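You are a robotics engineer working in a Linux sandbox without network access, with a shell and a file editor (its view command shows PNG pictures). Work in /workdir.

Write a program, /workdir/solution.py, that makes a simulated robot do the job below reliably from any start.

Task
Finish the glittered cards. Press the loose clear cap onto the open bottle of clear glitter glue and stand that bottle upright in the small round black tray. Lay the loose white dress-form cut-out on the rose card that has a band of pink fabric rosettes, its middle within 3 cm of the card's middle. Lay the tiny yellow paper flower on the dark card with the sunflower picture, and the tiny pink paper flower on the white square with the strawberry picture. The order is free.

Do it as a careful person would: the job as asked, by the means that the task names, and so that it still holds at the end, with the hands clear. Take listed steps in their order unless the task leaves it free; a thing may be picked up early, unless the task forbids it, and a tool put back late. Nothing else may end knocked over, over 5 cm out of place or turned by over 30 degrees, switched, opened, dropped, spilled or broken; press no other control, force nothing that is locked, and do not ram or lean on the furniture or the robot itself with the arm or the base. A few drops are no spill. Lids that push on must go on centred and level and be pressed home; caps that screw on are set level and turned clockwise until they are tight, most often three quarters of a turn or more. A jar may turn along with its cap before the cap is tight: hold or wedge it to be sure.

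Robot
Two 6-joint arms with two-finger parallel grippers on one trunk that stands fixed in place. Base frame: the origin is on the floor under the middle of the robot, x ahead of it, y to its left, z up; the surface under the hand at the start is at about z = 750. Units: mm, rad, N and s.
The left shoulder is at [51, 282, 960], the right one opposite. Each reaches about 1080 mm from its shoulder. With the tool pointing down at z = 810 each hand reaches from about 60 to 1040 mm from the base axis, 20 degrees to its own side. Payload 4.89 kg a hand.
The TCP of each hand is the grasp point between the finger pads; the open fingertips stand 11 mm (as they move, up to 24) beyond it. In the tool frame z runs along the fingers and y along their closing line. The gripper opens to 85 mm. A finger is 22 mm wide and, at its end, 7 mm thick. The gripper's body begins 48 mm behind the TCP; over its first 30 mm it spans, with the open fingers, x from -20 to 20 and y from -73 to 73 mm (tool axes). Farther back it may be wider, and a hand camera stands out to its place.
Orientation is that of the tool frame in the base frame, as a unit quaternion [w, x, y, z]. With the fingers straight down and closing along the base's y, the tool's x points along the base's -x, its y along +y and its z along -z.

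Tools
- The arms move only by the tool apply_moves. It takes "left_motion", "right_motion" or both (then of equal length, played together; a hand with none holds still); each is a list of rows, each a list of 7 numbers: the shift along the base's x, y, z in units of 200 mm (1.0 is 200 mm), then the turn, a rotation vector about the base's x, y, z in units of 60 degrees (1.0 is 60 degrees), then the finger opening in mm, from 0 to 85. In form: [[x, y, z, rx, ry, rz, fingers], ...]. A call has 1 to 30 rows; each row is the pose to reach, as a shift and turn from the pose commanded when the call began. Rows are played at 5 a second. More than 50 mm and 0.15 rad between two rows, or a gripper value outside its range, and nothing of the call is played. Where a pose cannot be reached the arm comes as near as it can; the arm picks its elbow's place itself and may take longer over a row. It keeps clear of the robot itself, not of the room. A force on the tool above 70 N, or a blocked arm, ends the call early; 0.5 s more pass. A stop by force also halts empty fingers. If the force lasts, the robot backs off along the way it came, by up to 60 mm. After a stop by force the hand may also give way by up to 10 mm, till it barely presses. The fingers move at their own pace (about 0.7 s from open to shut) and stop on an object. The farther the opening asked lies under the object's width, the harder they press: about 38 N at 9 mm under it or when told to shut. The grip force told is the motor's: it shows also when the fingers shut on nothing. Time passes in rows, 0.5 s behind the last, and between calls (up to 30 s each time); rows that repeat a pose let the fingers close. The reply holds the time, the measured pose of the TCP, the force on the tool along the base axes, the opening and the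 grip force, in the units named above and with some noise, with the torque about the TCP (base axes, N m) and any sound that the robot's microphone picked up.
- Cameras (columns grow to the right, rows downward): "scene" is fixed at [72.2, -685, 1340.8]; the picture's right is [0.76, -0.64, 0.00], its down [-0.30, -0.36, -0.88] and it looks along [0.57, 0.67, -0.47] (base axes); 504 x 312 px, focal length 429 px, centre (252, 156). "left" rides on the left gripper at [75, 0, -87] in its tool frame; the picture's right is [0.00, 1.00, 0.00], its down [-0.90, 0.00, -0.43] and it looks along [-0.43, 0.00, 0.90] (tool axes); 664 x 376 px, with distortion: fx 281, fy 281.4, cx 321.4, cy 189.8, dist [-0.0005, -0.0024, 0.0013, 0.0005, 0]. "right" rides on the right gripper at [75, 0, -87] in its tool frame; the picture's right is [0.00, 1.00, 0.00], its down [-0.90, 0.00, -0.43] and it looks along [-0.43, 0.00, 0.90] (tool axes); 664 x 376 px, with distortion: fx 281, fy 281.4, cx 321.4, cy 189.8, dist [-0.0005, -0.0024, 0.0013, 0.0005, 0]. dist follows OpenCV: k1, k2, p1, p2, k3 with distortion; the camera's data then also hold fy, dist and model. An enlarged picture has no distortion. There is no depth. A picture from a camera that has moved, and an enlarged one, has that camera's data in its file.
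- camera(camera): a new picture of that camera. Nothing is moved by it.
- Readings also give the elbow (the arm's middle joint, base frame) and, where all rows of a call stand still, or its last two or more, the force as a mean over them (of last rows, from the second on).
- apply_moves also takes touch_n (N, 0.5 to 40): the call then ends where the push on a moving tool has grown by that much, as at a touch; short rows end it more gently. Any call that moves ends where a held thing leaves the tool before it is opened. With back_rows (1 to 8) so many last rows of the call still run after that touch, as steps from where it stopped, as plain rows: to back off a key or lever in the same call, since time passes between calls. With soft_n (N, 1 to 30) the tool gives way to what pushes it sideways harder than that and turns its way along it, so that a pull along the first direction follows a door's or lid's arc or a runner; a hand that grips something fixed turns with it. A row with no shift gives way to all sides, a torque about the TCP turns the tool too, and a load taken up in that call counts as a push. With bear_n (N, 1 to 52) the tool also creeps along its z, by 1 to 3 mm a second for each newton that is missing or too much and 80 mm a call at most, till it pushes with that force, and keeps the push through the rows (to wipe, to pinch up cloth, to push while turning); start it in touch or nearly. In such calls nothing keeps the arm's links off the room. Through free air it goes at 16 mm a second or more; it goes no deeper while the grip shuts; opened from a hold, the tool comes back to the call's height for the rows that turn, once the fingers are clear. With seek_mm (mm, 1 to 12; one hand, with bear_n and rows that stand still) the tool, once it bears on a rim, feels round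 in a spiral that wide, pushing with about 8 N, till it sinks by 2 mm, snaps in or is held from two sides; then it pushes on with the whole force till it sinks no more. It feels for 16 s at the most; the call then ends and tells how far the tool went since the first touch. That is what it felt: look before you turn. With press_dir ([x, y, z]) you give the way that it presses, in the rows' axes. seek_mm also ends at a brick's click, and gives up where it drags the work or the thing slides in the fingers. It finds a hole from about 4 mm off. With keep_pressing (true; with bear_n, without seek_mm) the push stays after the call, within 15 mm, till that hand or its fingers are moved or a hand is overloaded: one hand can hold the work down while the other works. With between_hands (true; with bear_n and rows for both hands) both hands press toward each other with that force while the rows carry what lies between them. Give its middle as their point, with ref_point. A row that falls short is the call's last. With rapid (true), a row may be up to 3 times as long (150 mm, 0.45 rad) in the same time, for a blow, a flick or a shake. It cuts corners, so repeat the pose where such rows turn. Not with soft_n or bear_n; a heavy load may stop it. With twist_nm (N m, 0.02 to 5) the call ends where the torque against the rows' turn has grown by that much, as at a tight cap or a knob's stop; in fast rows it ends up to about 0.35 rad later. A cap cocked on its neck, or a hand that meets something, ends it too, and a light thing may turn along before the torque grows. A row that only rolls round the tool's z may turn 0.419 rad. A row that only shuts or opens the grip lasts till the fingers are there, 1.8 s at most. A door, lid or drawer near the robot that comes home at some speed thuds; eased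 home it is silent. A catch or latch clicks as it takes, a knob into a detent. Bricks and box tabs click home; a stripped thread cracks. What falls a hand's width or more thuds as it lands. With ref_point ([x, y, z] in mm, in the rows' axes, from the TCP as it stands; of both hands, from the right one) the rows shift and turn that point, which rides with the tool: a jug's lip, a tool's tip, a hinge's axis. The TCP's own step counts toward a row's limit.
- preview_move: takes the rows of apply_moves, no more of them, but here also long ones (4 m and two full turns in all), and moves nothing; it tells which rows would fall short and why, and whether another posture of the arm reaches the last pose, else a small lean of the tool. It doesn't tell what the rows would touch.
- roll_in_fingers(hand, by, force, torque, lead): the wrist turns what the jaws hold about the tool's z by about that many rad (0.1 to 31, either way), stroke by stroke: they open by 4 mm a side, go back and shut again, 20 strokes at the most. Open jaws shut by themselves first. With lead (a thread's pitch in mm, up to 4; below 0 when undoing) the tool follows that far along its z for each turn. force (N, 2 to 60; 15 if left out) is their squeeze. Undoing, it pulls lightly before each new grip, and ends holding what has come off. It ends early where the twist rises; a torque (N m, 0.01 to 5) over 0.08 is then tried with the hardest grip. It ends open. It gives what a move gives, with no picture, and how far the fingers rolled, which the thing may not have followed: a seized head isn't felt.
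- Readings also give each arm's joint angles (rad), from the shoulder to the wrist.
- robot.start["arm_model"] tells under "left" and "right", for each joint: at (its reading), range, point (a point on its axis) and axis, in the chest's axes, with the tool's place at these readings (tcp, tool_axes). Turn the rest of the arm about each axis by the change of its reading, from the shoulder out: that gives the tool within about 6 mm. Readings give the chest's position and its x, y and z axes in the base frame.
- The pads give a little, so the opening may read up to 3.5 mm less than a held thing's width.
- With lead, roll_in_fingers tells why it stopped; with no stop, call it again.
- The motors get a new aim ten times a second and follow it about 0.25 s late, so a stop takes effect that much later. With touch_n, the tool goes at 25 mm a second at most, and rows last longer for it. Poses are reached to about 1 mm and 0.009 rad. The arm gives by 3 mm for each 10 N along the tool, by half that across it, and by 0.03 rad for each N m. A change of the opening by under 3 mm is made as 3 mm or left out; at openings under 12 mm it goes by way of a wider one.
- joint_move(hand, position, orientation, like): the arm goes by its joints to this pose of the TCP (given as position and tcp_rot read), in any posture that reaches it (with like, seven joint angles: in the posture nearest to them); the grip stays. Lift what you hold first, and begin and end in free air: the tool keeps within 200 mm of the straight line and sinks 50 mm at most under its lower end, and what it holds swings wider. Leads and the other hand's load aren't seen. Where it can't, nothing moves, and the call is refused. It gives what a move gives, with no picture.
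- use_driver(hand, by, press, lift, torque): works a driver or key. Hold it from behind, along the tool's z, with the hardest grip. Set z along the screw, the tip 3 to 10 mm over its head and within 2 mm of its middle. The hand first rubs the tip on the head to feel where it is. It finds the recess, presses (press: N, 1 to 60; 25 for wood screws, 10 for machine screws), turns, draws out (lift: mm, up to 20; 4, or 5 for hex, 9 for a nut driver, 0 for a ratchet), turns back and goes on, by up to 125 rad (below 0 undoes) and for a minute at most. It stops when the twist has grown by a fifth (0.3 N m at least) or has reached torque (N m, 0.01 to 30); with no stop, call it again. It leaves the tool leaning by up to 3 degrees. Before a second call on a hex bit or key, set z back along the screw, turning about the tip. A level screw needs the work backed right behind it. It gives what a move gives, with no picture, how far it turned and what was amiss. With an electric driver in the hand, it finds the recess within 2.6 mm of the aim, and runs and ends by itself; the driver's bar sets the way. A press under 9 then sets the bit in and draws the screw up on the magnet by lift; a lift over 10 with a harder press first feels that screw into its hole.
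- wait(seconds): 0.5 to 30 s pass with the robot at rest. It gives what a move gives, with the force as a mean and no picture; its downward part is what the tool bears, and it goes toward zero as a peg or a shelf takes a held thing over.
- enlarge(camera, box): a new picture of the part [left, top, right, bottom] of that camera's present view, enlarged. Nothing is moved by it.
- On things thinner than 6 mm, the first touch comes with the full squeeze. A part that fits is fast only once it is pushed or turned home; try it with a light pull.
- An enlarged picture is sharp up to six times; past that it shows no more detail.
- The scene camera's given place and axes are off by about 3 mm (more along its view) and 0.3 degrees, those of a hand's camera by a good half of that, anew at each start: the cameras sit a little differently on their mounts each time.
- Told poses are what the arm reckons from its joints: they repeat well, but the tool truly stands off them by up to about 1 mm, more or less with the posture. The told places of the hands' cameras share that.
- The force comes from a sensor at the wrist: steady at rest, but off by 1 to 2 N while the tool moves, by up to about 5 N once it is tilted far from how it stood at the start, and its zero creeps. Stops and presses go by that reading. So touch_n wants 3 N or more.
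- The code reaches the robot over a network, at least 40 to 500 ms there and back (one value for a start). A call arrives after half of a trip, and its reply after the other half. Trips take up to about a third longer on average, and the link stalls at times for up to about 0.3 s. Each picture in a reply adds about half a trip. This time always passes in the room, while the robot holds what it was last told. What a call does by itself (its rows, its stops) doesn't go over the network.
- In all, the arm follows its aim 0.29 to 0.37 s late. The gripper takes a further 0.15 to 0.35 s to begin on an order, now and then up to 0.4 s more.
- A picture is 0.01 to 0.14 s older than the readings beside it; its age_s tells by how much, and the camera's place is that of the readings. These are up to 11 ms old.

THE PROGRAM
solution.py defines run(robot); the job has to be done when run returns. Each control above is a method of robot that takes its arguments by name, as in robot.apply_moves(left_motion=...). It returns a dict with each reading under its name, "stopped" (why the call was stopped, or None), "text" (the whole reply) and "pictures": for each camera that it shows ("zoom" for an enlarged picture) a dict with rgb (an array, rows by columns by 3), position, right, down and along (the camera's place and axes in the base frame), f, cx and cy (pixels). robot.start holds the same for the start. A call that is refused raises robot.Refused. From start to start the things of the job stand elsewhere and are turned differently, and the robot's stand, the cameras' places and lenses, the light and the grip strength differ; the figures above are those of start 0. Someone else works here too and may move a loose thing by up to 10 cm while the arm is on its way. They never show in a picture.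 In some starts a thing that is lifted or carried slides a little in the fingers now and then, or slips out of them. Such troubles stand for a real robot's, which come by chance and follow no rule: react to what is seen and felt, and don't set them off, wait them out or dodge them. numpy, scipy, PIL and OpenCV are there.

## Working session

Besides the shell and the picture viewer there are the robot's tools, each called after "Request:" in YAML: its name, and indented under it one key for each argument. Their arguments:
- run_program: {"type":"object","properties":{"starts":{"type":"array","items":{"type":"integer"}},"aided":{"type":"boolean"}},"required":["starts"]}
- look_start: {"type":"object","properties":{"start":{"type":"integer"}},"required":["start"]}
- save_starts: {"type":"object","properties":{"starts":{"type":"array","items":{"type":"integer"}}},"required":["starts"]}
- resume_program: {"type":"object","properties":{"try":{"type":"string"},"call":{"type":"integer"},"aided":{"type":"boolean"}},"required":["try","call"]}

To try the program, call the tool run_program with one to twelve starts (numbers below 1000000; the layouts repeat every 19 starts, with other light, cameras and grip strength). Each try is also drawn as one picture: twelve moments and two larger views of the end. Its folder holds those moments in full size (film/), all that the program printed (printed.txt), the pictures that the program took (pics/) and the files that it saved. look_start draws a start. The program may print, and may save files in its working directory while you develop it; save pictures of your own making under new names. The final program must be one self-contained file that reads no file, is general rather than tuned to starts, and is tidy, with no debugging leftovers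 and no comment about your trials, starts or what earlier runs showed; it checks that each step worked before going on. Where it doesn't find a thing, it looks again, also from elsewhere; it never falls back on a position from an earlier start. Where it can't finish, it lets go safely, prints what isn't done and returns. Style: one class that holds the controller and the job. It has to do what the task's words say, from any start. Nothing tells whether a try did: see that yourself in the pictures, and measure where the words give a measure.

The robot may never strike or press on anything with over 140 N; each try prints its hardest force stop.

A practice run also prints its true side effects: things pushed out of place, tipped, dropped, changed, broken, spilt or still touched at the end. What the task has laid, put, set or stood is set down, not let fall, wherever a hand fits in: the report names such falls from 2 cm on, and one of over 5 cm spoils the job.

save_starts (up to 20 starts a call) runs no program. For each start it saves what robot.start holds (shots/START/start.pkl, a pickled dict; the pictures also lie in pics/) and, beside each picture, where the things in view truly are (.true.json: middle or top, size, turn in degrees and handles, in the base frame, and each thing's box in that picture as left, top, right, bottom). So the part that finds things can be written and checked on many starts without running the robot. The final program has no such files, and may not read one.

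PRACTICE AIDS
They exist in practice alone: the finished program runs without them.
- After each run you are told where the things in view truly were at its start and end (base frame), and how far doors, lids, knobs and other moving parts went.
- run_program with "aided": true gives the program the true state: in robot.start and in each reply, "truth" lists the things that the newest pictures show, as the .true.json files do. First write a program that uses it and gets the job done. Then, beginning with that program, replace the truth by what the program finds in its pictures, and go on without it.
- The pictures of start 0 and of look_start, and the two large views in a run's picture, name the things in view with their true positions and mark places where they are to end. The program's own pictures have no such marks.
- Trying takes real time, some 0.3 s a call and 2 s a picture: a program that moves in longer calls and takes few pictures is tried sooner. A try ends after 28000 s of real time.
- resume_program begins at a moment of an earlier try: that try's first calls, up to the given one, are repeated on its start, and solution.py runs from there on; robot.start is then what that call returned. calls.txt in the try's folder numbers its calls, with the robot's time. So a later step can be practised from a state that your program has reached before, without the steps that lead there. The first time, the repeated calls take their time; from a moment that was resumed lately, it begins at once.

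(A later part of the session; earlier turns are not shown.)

```bash
cd /workdir && sed -n 330,620p main.py
```

```text
    def likeness(self, look, patch, seen, labels):
        """How well the colours in and round a matched outline suit the thing, from 0 to 1."""
        inside = (labels > 0).astype(np.uint8)
        depth = cv2.distanceTransform(inside, cv2.DIST_L2, 3)
        core = (depth > 0.35 * depth.max()) & seen
        rim = (cv2.dilate(inside, np.ones((7, 7))) > cv2.dilate(inside, np.ones((3, 3)))) & seen
        if not core.any() or not rim.any():
            return 0.0
        parts = [((labels == index + 1) & seen, colour) for index, colour in enumerate(look['colours'])]
        miss = sum(max(0, np.linalg.norm(self.tint(patch[part].mean(0)) - self.tint(colour)) - 0.04) ** 2
                   for part, colour in parts if part.sum() > 8)
        light, tint = np.log(patch.mean(-1) + 10), self.tint(patch)
        bright = core & (light >= np.median(light[core]))
        cells = np.insert(np.argwhere(core), 2, 1, axis=1)
        shading = cells @ np.linalg.lstsq(cells, light[core], rcond=None)[0]
        values = dict(contrast=light[core].mean() - np.median(light[rim]),
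                      rough=np.percentile(abs(light[core] - shading), 68),
                      stain=np.percentile(np.linalg.norm(tint[bright] - self.tint(look['colours'][0]), axis=-1), 85),
                      blend=(np.linalg.norm(tint[rim] - tint[core].mean(0), axis=-1) < 0.1).mean())
        miss += sum(max(0, low - values[key], values[key] - high) ** 2 for key, (low, high) in look['limits'].items())
        return np.exp(-miss / 0.03)

    def match(self, picture, form, xy, reach, step, angles, lift):
        """Places within reach of xy where the picture fits a form, the best first."""
        look = LOOKS[form]
        z = DESK_Z + look['z'] + lift
        cells = np.rint(2 * np.broadcast_to(reach, 2) / step).astype(int) + 1
        low = xy - (cells // 2) * step
        pad = int(0.75 * look['size'] / step)
        view, seen = self.top_view(picture, low - pad * step, tuple(cells + 2 * pad), z, step)
        if 'patches' in look:
            seen &= ~self.behind_bottle(picture['position'], low + step * (np.dstack(np.indices(seen.shape)) - pad))
        edges = self.edges(view, look, 1.0) * seen[..., None]
        tile = cells.max() if 'patches' in look else int(1100 / look['z'])
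        found = []
        for first in np.array(list(np.ndindex(*-(-cells // tile)))) * tile:
            count = np.minimum(tile, cells - first)
            eye = picture['position'] - [*(low + (first + count // 2) * step), z]
            if 'profile' in look and np.hypot(*eye[:2]) > 1.5 * eye[2]:
                continue
            for angle in angles:
                model, labels = self.template(look, angle, eye, step)
                size = len(model)
                a, b = first + pad - size // 2
                if min(a, b) < 0:
                    continue
                fits = cv2.matchTemplate(edges[a:a + count[0] + size - 1, b:b + count[1] + size - 1], model,
                                         cv2.TM_CCORR)
                peaks = np.argwhere((fits > 0.2) & (fits >= cv2.dilate(fits, np.ones((9, 9)))))
                for p, q in sorted(peaks, key=lambda peak: -fits[tuple(peak)])[:max(5, 40 // len(angles))]:
                    window = np.s_[a + p:a + p + size, b + q:b + q + size]
                    shown = max(0.6, np.linalg.norm(model, axis=-1)[seen[window]].sum())
                    score = fits[p, q] / shown * self.likeness(look, view[window], seen[window], labels)
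                    found.append(dict(form=form, xy=low + (first + (p, q)) * step, angle=angle, score=score))
        distinct = []
        for one in sorted(found, key=lambda one: -one['score']):
            if all(np.linalg.norm(one['xy'] - other['xy']) > 15 for other in distinct):
                distinct.append(one)
        return distinct

    def search(self, picture, form, xy, reach, lift=0.0):
        look = LOOKS[form]
        stride = {0: 1, 45: 11.25, 72: 18, 360: 7.5 if look['size'] > 100 else 20}[look['turn']]
        return self.match(picture, form, xy, reach, look['grain'], np.arange(0, look['turn'] or 1, stride), lift)

    def refine(self, picture, rough, lift=0.0):
        look = LOOKS[rough['form']]
        for step, reach, spread in ((look['grain'] * 0.6, 5, 3), (look['fine'], 2, 1)):
            angles = rough['angle'] + (spread * np.arange(-3, 4) if look['turn'] else np.zeros(1))
            found = self.match(picture, rough['form'], rough['xy'], reach, step, angles, lift)
            rough = found[0] if found else dict(rough, score=0.0)
        return rough

    # ---------------------------------------------------------------- finding things

    def look(self, hand, point=None, size=None):
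        """A picture from a hand's camera: all of its view, or about size mm round a point."""
        position, rotation = self.pose(hand)
        if point is None:
            picture = self.robot.camera(camera=hand)['pictures'][hand]
        else:
            camera = dict(self.mount[hand], position=position + rotation.apply(self.mount[hand]['position']),
                          **{key: rotation.apply(self.mount[hand][key]) for key in ('right', 'down', 'along')})
            frame = np.array(camera['rgb'].shape[1::-1])
            depth = (point - camera['position']) @ camera['along']
            share = np.clip(size * camera['f'] / depth / frame[1], 1 / 6, 0.9)
            corner = np.clip(self.project(camera, point) - share * frame / 2, 0, (1 - share) * frame)
            window = [int(value) for value in (*corner, *(corner + share * frame))]
            picture = self.robot.enlarge(camera=hand, box=window)['pictures']['zoom']
        return dict(picture, gap=self.readings[f'{hand}_finger_gap'], load=self.load[hand] and self.load[hand]['name'])

    def ground(self, name, xy):
        """The height over the desk of what a thing at xy rests on."""
        heights = [height for base, (radius, height) in BASES.items() if name not in BASES and base in self.places
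                   and np.linalg.norm(xy - self.places[base]['xy']) < radius]
        return max(heights, default=0)

    def is_card_trimming(self, found):
        """Whether a match is only part of the rose card, which has pink blossoms and a dress form of its own."""
        if 'rose card' not in self.places or found['form'] not in ('dress form', 'pink flower', 'yellow flower'):
            return False
        card = self.places['rose card']
        along, across = turned(found['xy'] - card['xy'], -card['angle'])
        if found['form'] == 'dress form':
            return np.hypot(along - 4, across - 24) < 14 and abs(wrapped(found['angle'] - card['angle'], 180)) < 15
        return abs(along) < 75 and abs(across) < 60 and found['score'] < 0.85

    def candidates(self, picture, name, xy, reach, most, lift=0.0):
        """The best few matches of each form that a thing can have; a bottle that is to get its cap has to stand."""
        found = []
        for form in [name] if picture['load'] == 'cap' else sorted({name, f'lying {name}'} & set(LOOKS)):
            found += [one for one in self.search(picture, form, xy, reach, lift)
                      if one['xy'][0] > NEAREST_X and not self.is_card_trimming(one)][:most]
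        return sorted(found, key=lambda one: -one['score'])

    def credit(self, name, found):
        """A match's score, less where a close look has failed before, and none far from where the thing was lost."""
        misses = [place for other, place in self.doubted if other == name]
        measured = [place for place in misses if 'measured' in place]
        if measured and np.linalg.norm(found['xy'] - measured[-1]['xy']) > 350:
            return 0.0
        return found['score'] * 0.8 ** sum(np.linalg.norm(found['xy'] - place['xy']) < 25 for place in misses)

    def survey(self, name):
        """Look over the desk from several sides until a thing is found, and note whatever else is missing."""
        for hand in SIDES:
            self.park(hand)
        for near, far, aside in ((340, 560, 0), (420, 540, 90), (290, 510, -90)):
            best = {}
            for x, pitch, ahead in ((near, 0, 150), (far, -20, 270)):
                for hand, side in SIDES.items():
                    self.opening[hand] = 85
                    self.move(hand, np.array([x, aside + 230 * side, SURVEY_Z]), 0, pitch)
                    picture = self.look(hand)
                    middle = picture['position'][:2] + (ahead, 0)
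                    for thing in {*GOALS, *BASES} - set(self.places) - self.done:
                        for one in self.candidates(picture, thing, middle, (240, 400), most=10):
                            credit = self.credit(thing, one)
                            if credit > max(LOOKS[one['form']]['far'], best.get(thing, (0,))[0]):
                                best[thing] = credit, one
            self.places.update({thing: one for thing, (_, one) in best.items()})
            if name in self.places:
                return
        self.lost.add(name)
        raise RuntimeError(f'the {name} was not found')

    def place_of(self, name):
        if name not in self.places:
            self.survey(name)
        return self.places[name]['xy']

    def measure(self, hand, name, xy, held=0.0):
        """A close look for a thing that is expected at about xy: resting, or held that far over the desk."""
        lift = held or self.ground(name, xy)
        picture = self.look(hand, np.array([*xy, DESK_Z + lift + LOOKS[name]['z']]), LOOKS[name]['size'])
        if held:
            picture['load'] = None
        found = [self.refine(picture, rough, lift) for rough in self.candidates(picture, name, xy, 22, 2, lift)]
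        best = max(found, key=lambda one: one['score'], default=None)
        if best is None or best['score'] < LOOKS[best['form']]['close']:
            return None
        return dict(best, xy=best['xy'] - turned(self.bias.get(hand, (0, 0)), self.aim[hand][0]), measured=True)

    def hover(self, hand, name, xy, yaw, aside):
        """Measure a thing from close over it, following it if it lies a little way off xy."""
        for _ in range(TRIES):
            self.cruise(hand, xy + turned((20, aside), yaw), yaw)
            found = self.measure(hand, name, xy)
            if not found or np.linalg.norm(found['xy'] - xy) < 10:
                return found
            xy = found['xy']
        return None

    def guesses(self, hand, name):
        """Where a thing may be, each with a side to look from, since glare hides it from some: first where it was
        last seen, then whatever resembles it from a step back."""
        xy = self.places[name]['xy']
        yield xy, 0
        for back, aside in ((50, 0), (90, 55), (90, -55)):
            self.cruise(hand, np.array([max(xy[0] - back, 280), xy[1] + aside]), 0)
            for one in self.candidates(self.look(hand), name, xy, 150, most=2)[:3]:
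                if one['score'] > 0.7 * LOOKS[name]['far']:
                    yield one['xy'], aside
            if aside:
                yield xy, aside

    def inspect(self, hand, name, yaw=0):
        """Measure a thing closely; if it has been moved, look round for it."""
        for xy, aside in self.guesses(hand, name):
            found = self.hover(hand, name, xy, yaw, aside)
            if found:
                self.places[name] = found
                return found
        self.doubted.append((name, self.places.pop(name)))
        raise RuntimeError(f'the {name} is not where it was seen')

    def calibrate(self, hand, name):
        """Measure a thing with the hand turned two ways; the difference tells how the camera sits off its place."""
        for _ in range(TRIES):
            if hand in self.bias:
                return
            first, second = (self.inspect(hand, name, yaw)['xy'] for yaw in (-50, 50))
            bias = np.linalg.solve((turned(np.eye(2), -50) - turned(np.eye(2), 50)).T, first - second)
            if np.linalg.norm(bias) < 7:
                self.bias[hand] = bias

    def free_spot(self, hand, name):
        """Bare desk near a thing that both hands reach, with room for a tilted hand beside the standing bottle."""
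        xy = self.places[name]['xy']
        self.cruise(hand, np.array([450, np.clip(xy[1], -120, 120)]), 0)
        self.move_z(hand, SURVEY_Z)
        step, corner = 4, np.array([300, -340])
        view, seen = self.top_view(self.look(hand), corner, (90, 171), DESK_Z, step)
        points = corner + step * np.stack(np.mgrid[:90, :171], -1)
        distance = np.linalg.norm(points - xy, axis=-1)
        plain = np.linalg.norm(self.edges(view, {}, 1.0), axis=-1) < 0.8
        brown = np.linalg.norm(self.tint(cv2.GaussianBlur(view, (0, 0), 1)) - self.tint(DESK_COLOUR), axis=-1) < 0.2
        bare = seen & plain & brown | (distance < 0.45 * LOOKS[name]['size'])
        room = step * cv2.distanceTransform(bare.astype(np.uint8), cv2.DIST_L2, 5)
        cost = distance + 20 * np.maximum(0, 60 - room)
        cost += 1000 * ((abs(points[..., 0] - 470) > 90) | (abs(points[..., 1]) > 260))
        for other in set(GOALS) & set(self.places) - {name}:
            cost += 20 * np.maximum(0, 90 - np.linalg.norm(points - self.places[other]['xy'], axis=-1))
        if name != 'bottle' and 'bottle' in self.places:
            cost += 20 * np.maximum(0, 120 - abs(points[..., 1] - self.places['bottle']['xy'][1]))
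        return points[np.unravel_index(cost.argmin(), cost.shape)].astype(float)

    # ---------------------------------------------------------------- handling things

    def jaw_yaws(self, name):
        """Yaws for gripping a thing, the best first: across a long one, else where the jaws keep clear of others."""
        found = self.places[name]
        if LOOKS[found['form']]['turn'] == 360:
            return [wrapped(found['angle'], 360 if abs(wrapped(found['angle'])) < 105 else 180)]

        def room(yaw):
            gaps = [30]
            for other in set(GRIPS) & set(self.places) - {name}:
                ahead, aside = abs(turned(self.places[other]['xy'] - found['xy'], -yaw))
                half = (30, 85) if other == 'bottle' else (20, 40)
                gaps.append(max(ahead - half[0], aside - half[1]))
            return min(gaps) - abs(yaw) / 100

        best = max(range(-90, 91, 15), key=room)
        return [best] + [yaw for yaw in wrapped(best + np.array([60, -60]), 180) if room(yaw) > 0]

    def lower_jaws(self, hand, name, xy):
        """Feel for the ground on both sides of a thing; if a finger lands on an edge, try the hand turned."""
        floor = DESK_Z + self.ground(name, xy) + FINGER
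        touches = {}
        for yaw in self.jaw_yaws(name):
            self.cruise(hand, xy, yaw)
            touches[yaw] = self.feel_down(hand, xy, floor) or np.inf
            if touches[yaw] < floor + 0.7:
                return
        best = min(touches, key=touches.get)
        if touches[best] > floor + 20:
            raise RuntimeError(f'the fingers did not get down beside the {name}')
        if touches[best] < touches[yaw] - 0.7:
            self.cruise(hand, xy, best)
            self.feel_down(hand, xy, floor)

    def close_on(self, hand, name, grip):
        """Shut the jaws and note what they hold. False if that is not as wide as the thing."""
        self.set_jaws(hand, grip['closing'])
        low, high = grip['width']
        if not low <= self.readings[f'{hand}_finger_gap'] <= high or self.readings[f'{hand}_grasp_force'] < 5:
            return False
        position = self.pose(hand)[0]
        self.load[hand] = dict(name=name, origin=position[:2], offset=np.zeros(2),
                               hang=position[2] - DESK_Z - self.ground(name, position[:2]))
        return True

    def pick(self, hand, name, upright=True):
        """Grip a thing from above, after a fresh look at it."""
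        self.opening[hand] = 85
        found = self.inspect(hand, name, np.clip(self.jaw_yaws(name)[0], -90, 90))
        if upright and found['form'] != name:
            raise RuntimeError(f'the {name} has fallen over')
        grip = GRIPS[found['form']]
        xy = found['xy'] + turned((grip['along'], 0), found['angle'])
        if self.spare_reach(hand, xy) < 0:
            raise RuntimeError(f'the {name} is out of reach for the {hand} hand')
        self.opening[hand] = grip['opening']
        if found['form'] == 'bottle':
            self.cruise(hand, xy, self.jaw_yaws(name)[0])
            z = DESK_Z + self.ground(name, xy) + FINGER + grip['tips']
            if self.move(hand, np.array([*xy, z]), speed=24, touch_n=4):
                raise RuntimeError('the fingers met something on their way round the bottle')
        else:
```

```bash
cd /workdir && sed -n 620,900p main.py
```

```text
        else:
            self.lower_jaws(hand, name, xy)
            self.move(hand, np.array([*xy, self.pose(hand)[0][2] + grip['tips']]))
        if not self.close_on(hand, name, grip):
            raise RuntimeError(f'the jaws missed the {name}')
        self.load[hand]['offset'] = turned(found['xy'] - xy, -self.aim[hand][0])
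        return found

    def detour(self, start, goal):
        """A point to take the bottle by, so that it passes over other things as little as it can."""
        turns = (start + goal) / 2 + 25 * (np.indices((13, 13)).reshape(2, -1).T - 6)
        ways = np.concatenate([np.linspace(start, turns, 30), np.linspace(turns, goal, 30)])
        cost = np.linalg.norm(np.diff(ways, axis=0), axis=-1).sum(0) + 0.01 * np.linalg.norm(turns - goal, axis=-1)
        for other in set(self.places) - {'bottle', 'tray'}:
            nearest = np.linalg.norm(ways - self.places[other]['xy'], axis=-1).min(0)
            cost += 3 * np.maximum(0, 0.55 * LOOKS[other]['size'] - nearest)
        return turns[cost.argmin()]

    def carry(self, hand, xy, yaw):
        """Take the load to xy, as low as the things near the way allow, so that a slip does little harm."""
        load, start = self.load[hand], self.pose(hand)[0]
        way = [xy - turned(load['offset'], yaw)]
        height = CARRY_HEIGHTS[load['name']]
        for other in set(TALL) & set(self.places) - {load['name']}:
            distances = np.linalg.norm(np.linspace(start[:2], way[0], 50) - self.places[other]['xy'], axis=1)
            if distances.min() < TALL[other]['near']:
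                height = max(height, TALL[other]['height'])
        if load['name'] == 'bottle' and np.linalg.norm(way[0] - start[:2]) > 200:
            way.insert(0, self.detour(start[:2], way[0]))
        z = np.clip(DESK_Z + load['hang'] + height, start[2], CRUISE_Z)
        if z > start[2] + 1:
            self.move_z(hand, z, speed=50)
        for point in way:
            self.move(hand, np.array([*point, z]), yaw, speed=100)

    def release(self, hand, opening):
        self.load[hand] = None
        self.set_jaws(hand, opening)

    def set_down(self, hand):
        """Lower the load until it rests, let go and rise."""
        load, xy = self.load[hand], self.pose(hand)[0][:2]
        if self.feel_down(hand, xy, DESK_Z + self.ground(load['name'], xy) + load['hang'], beyond=20) is None:
            raise RuntimeError(f"the {load['name']} found nothing to rest on")
        self.release(hand, self.readings[f'{hand}_finger_gap'] + 12)
        self.move_z(hand, self.pose(hand)[0][2] + 20, speed=40)
        self.move_z(hand, CRUISE_Z, speed=100)

    def shift(self, hand, name, xy, angle=None):
        """Move a thing to a spot on the desk, turned as near to angle as the wrist allows."""
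        found = self.pick(hand, name, upright=False)
        turn = 0 if angle is None else wrapped(angle - found['angle'])
        turn = np.clip(self.aim[hand][0] + turn, -90, 90) - self.aim[hand][0]
        self.carry(hand, xy, self.aim[hand][0] + turn)
        self.set_down(hand)
        self.places[name] = dict(found, xy=xy, angle=found['angle'] + turn)

    def hand_for(self, *names):
        """The hand that best reaches all these things; the first is passed across if neither hand does."""
        points = [self.place_of(name) for name in names]
        hand = max(SIDES, key=lambda side: self.spare_reach(side, *points))
        if self.spare_reach(hand, *points) < 0:
            if len(names) == 1:
                raise RuntimeError(f'the {names[0]} is out of reach')
            hand, helper = self.hand_for(*names[1:]), self.hand_for(names[0])
            self.shift(helper, names[0], self.free_spot(helper, names[0]))
        return hand

    def tip_up(self, hand, name):
        """Grip a lying bottle or cap with the hand leaning over its tip, swing it upright and stand it down."""
        found = self.inspect(hand, name, wrapped(self.places[name]['angle']))
        grip, yaw = GRIPS[found['form']], wrapped(found['angle'])
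        lean, hang = 60, 42 if name == 'bottle' else 26.5
        length = LOOKS[name]['profile'][-1][0]
        xy = found['xy'] + turned((hang - length / 2, 0), yaw)
        floor = DESK_Z + FINGER * np.cos(np.radians(lean)) + 11 * np.sin(np.radians(lean))
        self.opening[hand] = grip['opening']
        self.move(hand, np.array([*xy, floor + 60]), yaw, lean)
        touch = self.feel_down(hand, xy, floor)
        if touch is None or touch > floor + 6:
            raise RuntimeError(f'the fingers did not get down beside the {name}')
        self.move(hand, np.array([*xy, touch + 1]))
        if not self.close_on(hand, name, grip):
            raise RuntimeError(f'the jaws missed the {name}')
        self.load[hand]['hang'] = hang
        self.move_z(hand, DESK_Z + hang + 25, speed=50)
        self.move(hand, np.array([*xy, DESK_Z + hang + 25]), yaw, lean - 90)
        self.set_down(hand)
        self.places[name] = dict(found, form=name, xy=xy + turned((touch - DESK_Z - LOOKS[found['form']]['z'], 0), yaw))

    def stand_up(self, name):
        """Set a thing upright if it was last seen lying: bring it to a free spot, turn it there, and tip it up."""
        hand, spot = self.hand_for(name), None
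        for _ in range(STEP_TRIES):
            if self.places[name]['form'] == name or self.inspect(hand, name)['form'] == name:
                return
            found = self.places[name]
            spot = self.free_spot(hand, name) if spot is None else spot
            if np.linalg.norm(spot - found['xy']) > 30 or abs(wrapped(found['angle'])) > 20:
                self.shift(hand, name, spot, angle=0)
            else:
                self.tip_up(hand, name)
        raise RuntimeError(f'the {name} would not stand')

    # ---------------------------------------------------------------- the job

    def cap_offset(self, hand):
        """How far the cap is seen to have rolled along the pads, as a shift in the base frame."""
        position, along = self.pose(hand)[0], turned((1, 0), self.aim[hand][0])
        seen = self.measure(hand, 'held cap', position[:2], held=position[2] - DESK_Z - self.load[hand]['hang'])
        return along * (np.clip((seen['xy'] - position[:2]) @ along, -8, 8) if seen else 0)

    def offer_cap(self):
        """Lower the cap onto the bottle's nozzle. Gives the hand that holds it there."""
        self.snapped = self.cap_may_be_on = False
        self.stand_up('cap')
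        hand = self.hand_for('cap', 'bottle')
        self.calibrate(hand, 'bottle')
        self.pick(hand, 'cap')
        yaw = self.aim[hand][0]
        bottle = self.inspect(hand, 'bottle', yaw)
        if bottle['form'] != 'bottle' or self.spare_reach(hand, bottle['xy']) < 0:
            raise RuntimeError('the bottle is not ready for the cap')
        self.cap_may_be_on = True
        self.cruise(hand, bottle['xy'], yaw)
        xy = bottle['xy'] - self.cap_offset(hand)
        self.move(hand, np.array([*xy, CRUISE_Z - 5]), speed=40)
        seat = DESK_Z + self.ground('bottle', xy) + CAP_SEAT + self.load[hand]['hang']
        touch = self.feel_down(hand, xy, seat + NOZZLE - CAP_SEAT, beyond=25)
        if touch is None or touch > seat + 10:
            self.cap_may_be_on = False
            self.bias.pop(hand, None)
            raise RuntimeError('the cap missed the nozzle')
        return hand

    def regrip_cap(self):
        """Feel for a cap on the nozzle. Gives the hand that then holds it, or None."""
        hand = self.hand_for('bottle')
        self.calibrate(hand, 'bottle')
        bottle = self.inspect(hand, 'bottle')
        if bottle['form'] != 'bottle':
            raise RuntimeError('the bottle has fallen over')
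        self.opening[hand] = 40
        self.cruise(hand, bottle['xy'], 0)
        z = DESK_Z + self.ground('bottle', bottle['xy']) + CAP_SEAT + 4 + FINGER
        blocked = self.move(hand, np.array([*bottle['xy'], z]), speed=24, touch_n=3)
        if not blocked and self.close_on(hand, 'cap', GRIPS['cap']):
            return hand
        self.release(hand, 40)
        self.move_z(hand, CRUISE_Z)
        return None

    def cap_bottle(self):
        """Press the cap home on the bottle; the snap tells that it is."""
        self.stand_up('bottle')
        hand = self.cap_may_be_on and self.regrip_cap() or self.offer_cap()
        self.load[hand] = None
        self.places.pop('cap', None)
        for force in (24, 36):
            self.stay(hand, 8, bear_n=force)
            if self.snapped:
                break
        self.play(hand, [(np.array([0, 0, ARM_GIVE * force * share]), np.zeros(3)) for share in (0.3, 0.7, 1)])
        self.set_jaws(hand, 36)
        self.move_z(hand, CRUISE_Z + 3, speed=50)
        if not self.snapped:
            raise RuntimeError('the cap did not snap home')

    def is_in_place(self, name):
        """Look whether a thing rests on its base."""
        goal = GOALS[name]
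        hand = self.hand_for(goal['base'])
        self.opening[hand] = 85
        found = self.inspect(hand, name)
        if found['form'] != name:
            raise RuntimeError(f'the {name} has fallen over')
        return np.linalg.norm(found['xy'] - self.inspect(hand, goal['base'])['xy']) < goal['within']

    def may_have_moved(self, hand, base):
        """Look whether the base under a load is still in its place. From low over it the fingers hide too much to
        tell; what is then laid beside it is fetched again."""
        if self.pose(hand)[0][2] - self.load[hand]['hang'] < DESK_Z + 25:
            return False
        seen = self.measure(hand, base, self.places[base]['xy'])
        return not seen or np.linalg.norm(seen['xy'] - self.places[base]['xy']) > 8

    def target(self, name):
        """The spot on its base where a thing is to rest, and the hand's yaw for it."""
        base = self.places[GOALS[name]['base']]
        yaw = wrapped(base['angle'], 180) if name == 'dress form' else 0
        return base['xy'] + turned(GOALS[name]['spot'], base['angle']), yaw

    def deliver(self, name):
        """Take a thing to its base and set it down there, unless it is seen to be there."""
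        base = GOALS[name]['base']
        self.stand_up(name)
        distance = np.linalg.norm(self.place_of(name) - self.place_of(base))
        if distance < GOALS[name]['within'] and self.is_in_place(name):
            return
        hand = self.hand_for(name, base)
        self.inspect(hand, base)
        found = self.pick(hand, name)
        self.carry(hand, *self.target(name))
        if self.may_have_moved(hand, base):
            self.inspect(hand, base)
            self.carry(hand, *self.target(name))
        spot, yaw = self.target(name)
        self.places[name] = dict(found, xy=spot, angle=yaw)
        self.set_down(hand)
        if not self.is_in_place(name):
            raise RuntimeError(f'the {name} is not seen on the {base}')

    def put_back(self, hand):
        """Set a load down where it came from."""
        if self.load[hand]:
            name, origin = self.load[hand]['name'], self.load[hand]['origin']
            self.cruise(hand, origin, self.aim[hand][0])
            self.set_down(hand)
            self.places[name] = dict(self.places[name], xy=origin)

    def let_go(self, hand):
        """Open the jaws and rise, if the hand is down among the things."""
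        if self.pose(hand)[0][2] < CRUISE_Z - 5:
            self.release(hand, max(50, self.opening[hand]))
            self.move_z(hand, CRUISE_Z, speed=60)

    def withdraw(self):
        """Take both hands back to where they began, high over the desk."""
        for hand in SIDES:
            self.park(hand)
        for hand in SIDES:
            self.move(hand, np.array(self.robot.start[f'{hand}_position']), yaw=0)

    def attempt(self, action, *arguments):
        """Run an action and tell whether it went through."""
        try:
            action(*arguments)
            return True
        except (RuntimeError, self.robot.Refused) as trouble:
            print(f'Setback: {trouble}.')
            return False

    def work_through(self):
        """Do the steps that are open, each until it has worked or has been tried often enough."""
        tries = dict.fromkeys(GOALS, 0)
        self.lost.clear()
        while True:
            steps = [name for name, goal in GOALS.items()
                     if name not in self.done and tries[name] < STEP_TRIES and not {name, goal['base']} & self.lost]
            if not steps:
                return
            name = steps[0]
            tries[name] += 1
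            if self.attempt(self.cap_bottle) if name == 'cap' else self.attempt(self.deliver, name):
                self.done.add(name)
                continue
            for hand in SIDES:
                self.attempt(self.put_back, hand)
                self.attempt(self.let_go, hand)

    def work(self):
        """Do the job, then go over it once more to see that everything has stayed in place."""
        self.work_through()
        self.done &= {'cap'}
        self.work_through()
        self.attempt(self.withdraw)
        for name, goal in GOALS.items():
            if name not in self.done:
                print(f"Not done: the {name} is not on the {goal['base']}.")


def run(robot):
    CardFinisher(robot).work()
```

```bash
cd /workdir && cp main.py solution.py && python -c "import ast;ast.parse(open('solution.py').read())" && cmp main.py solution.py && md5sum solution.py
```

```text
f7aac2dd5dad9a9450321618c765c05c  solution.py
```

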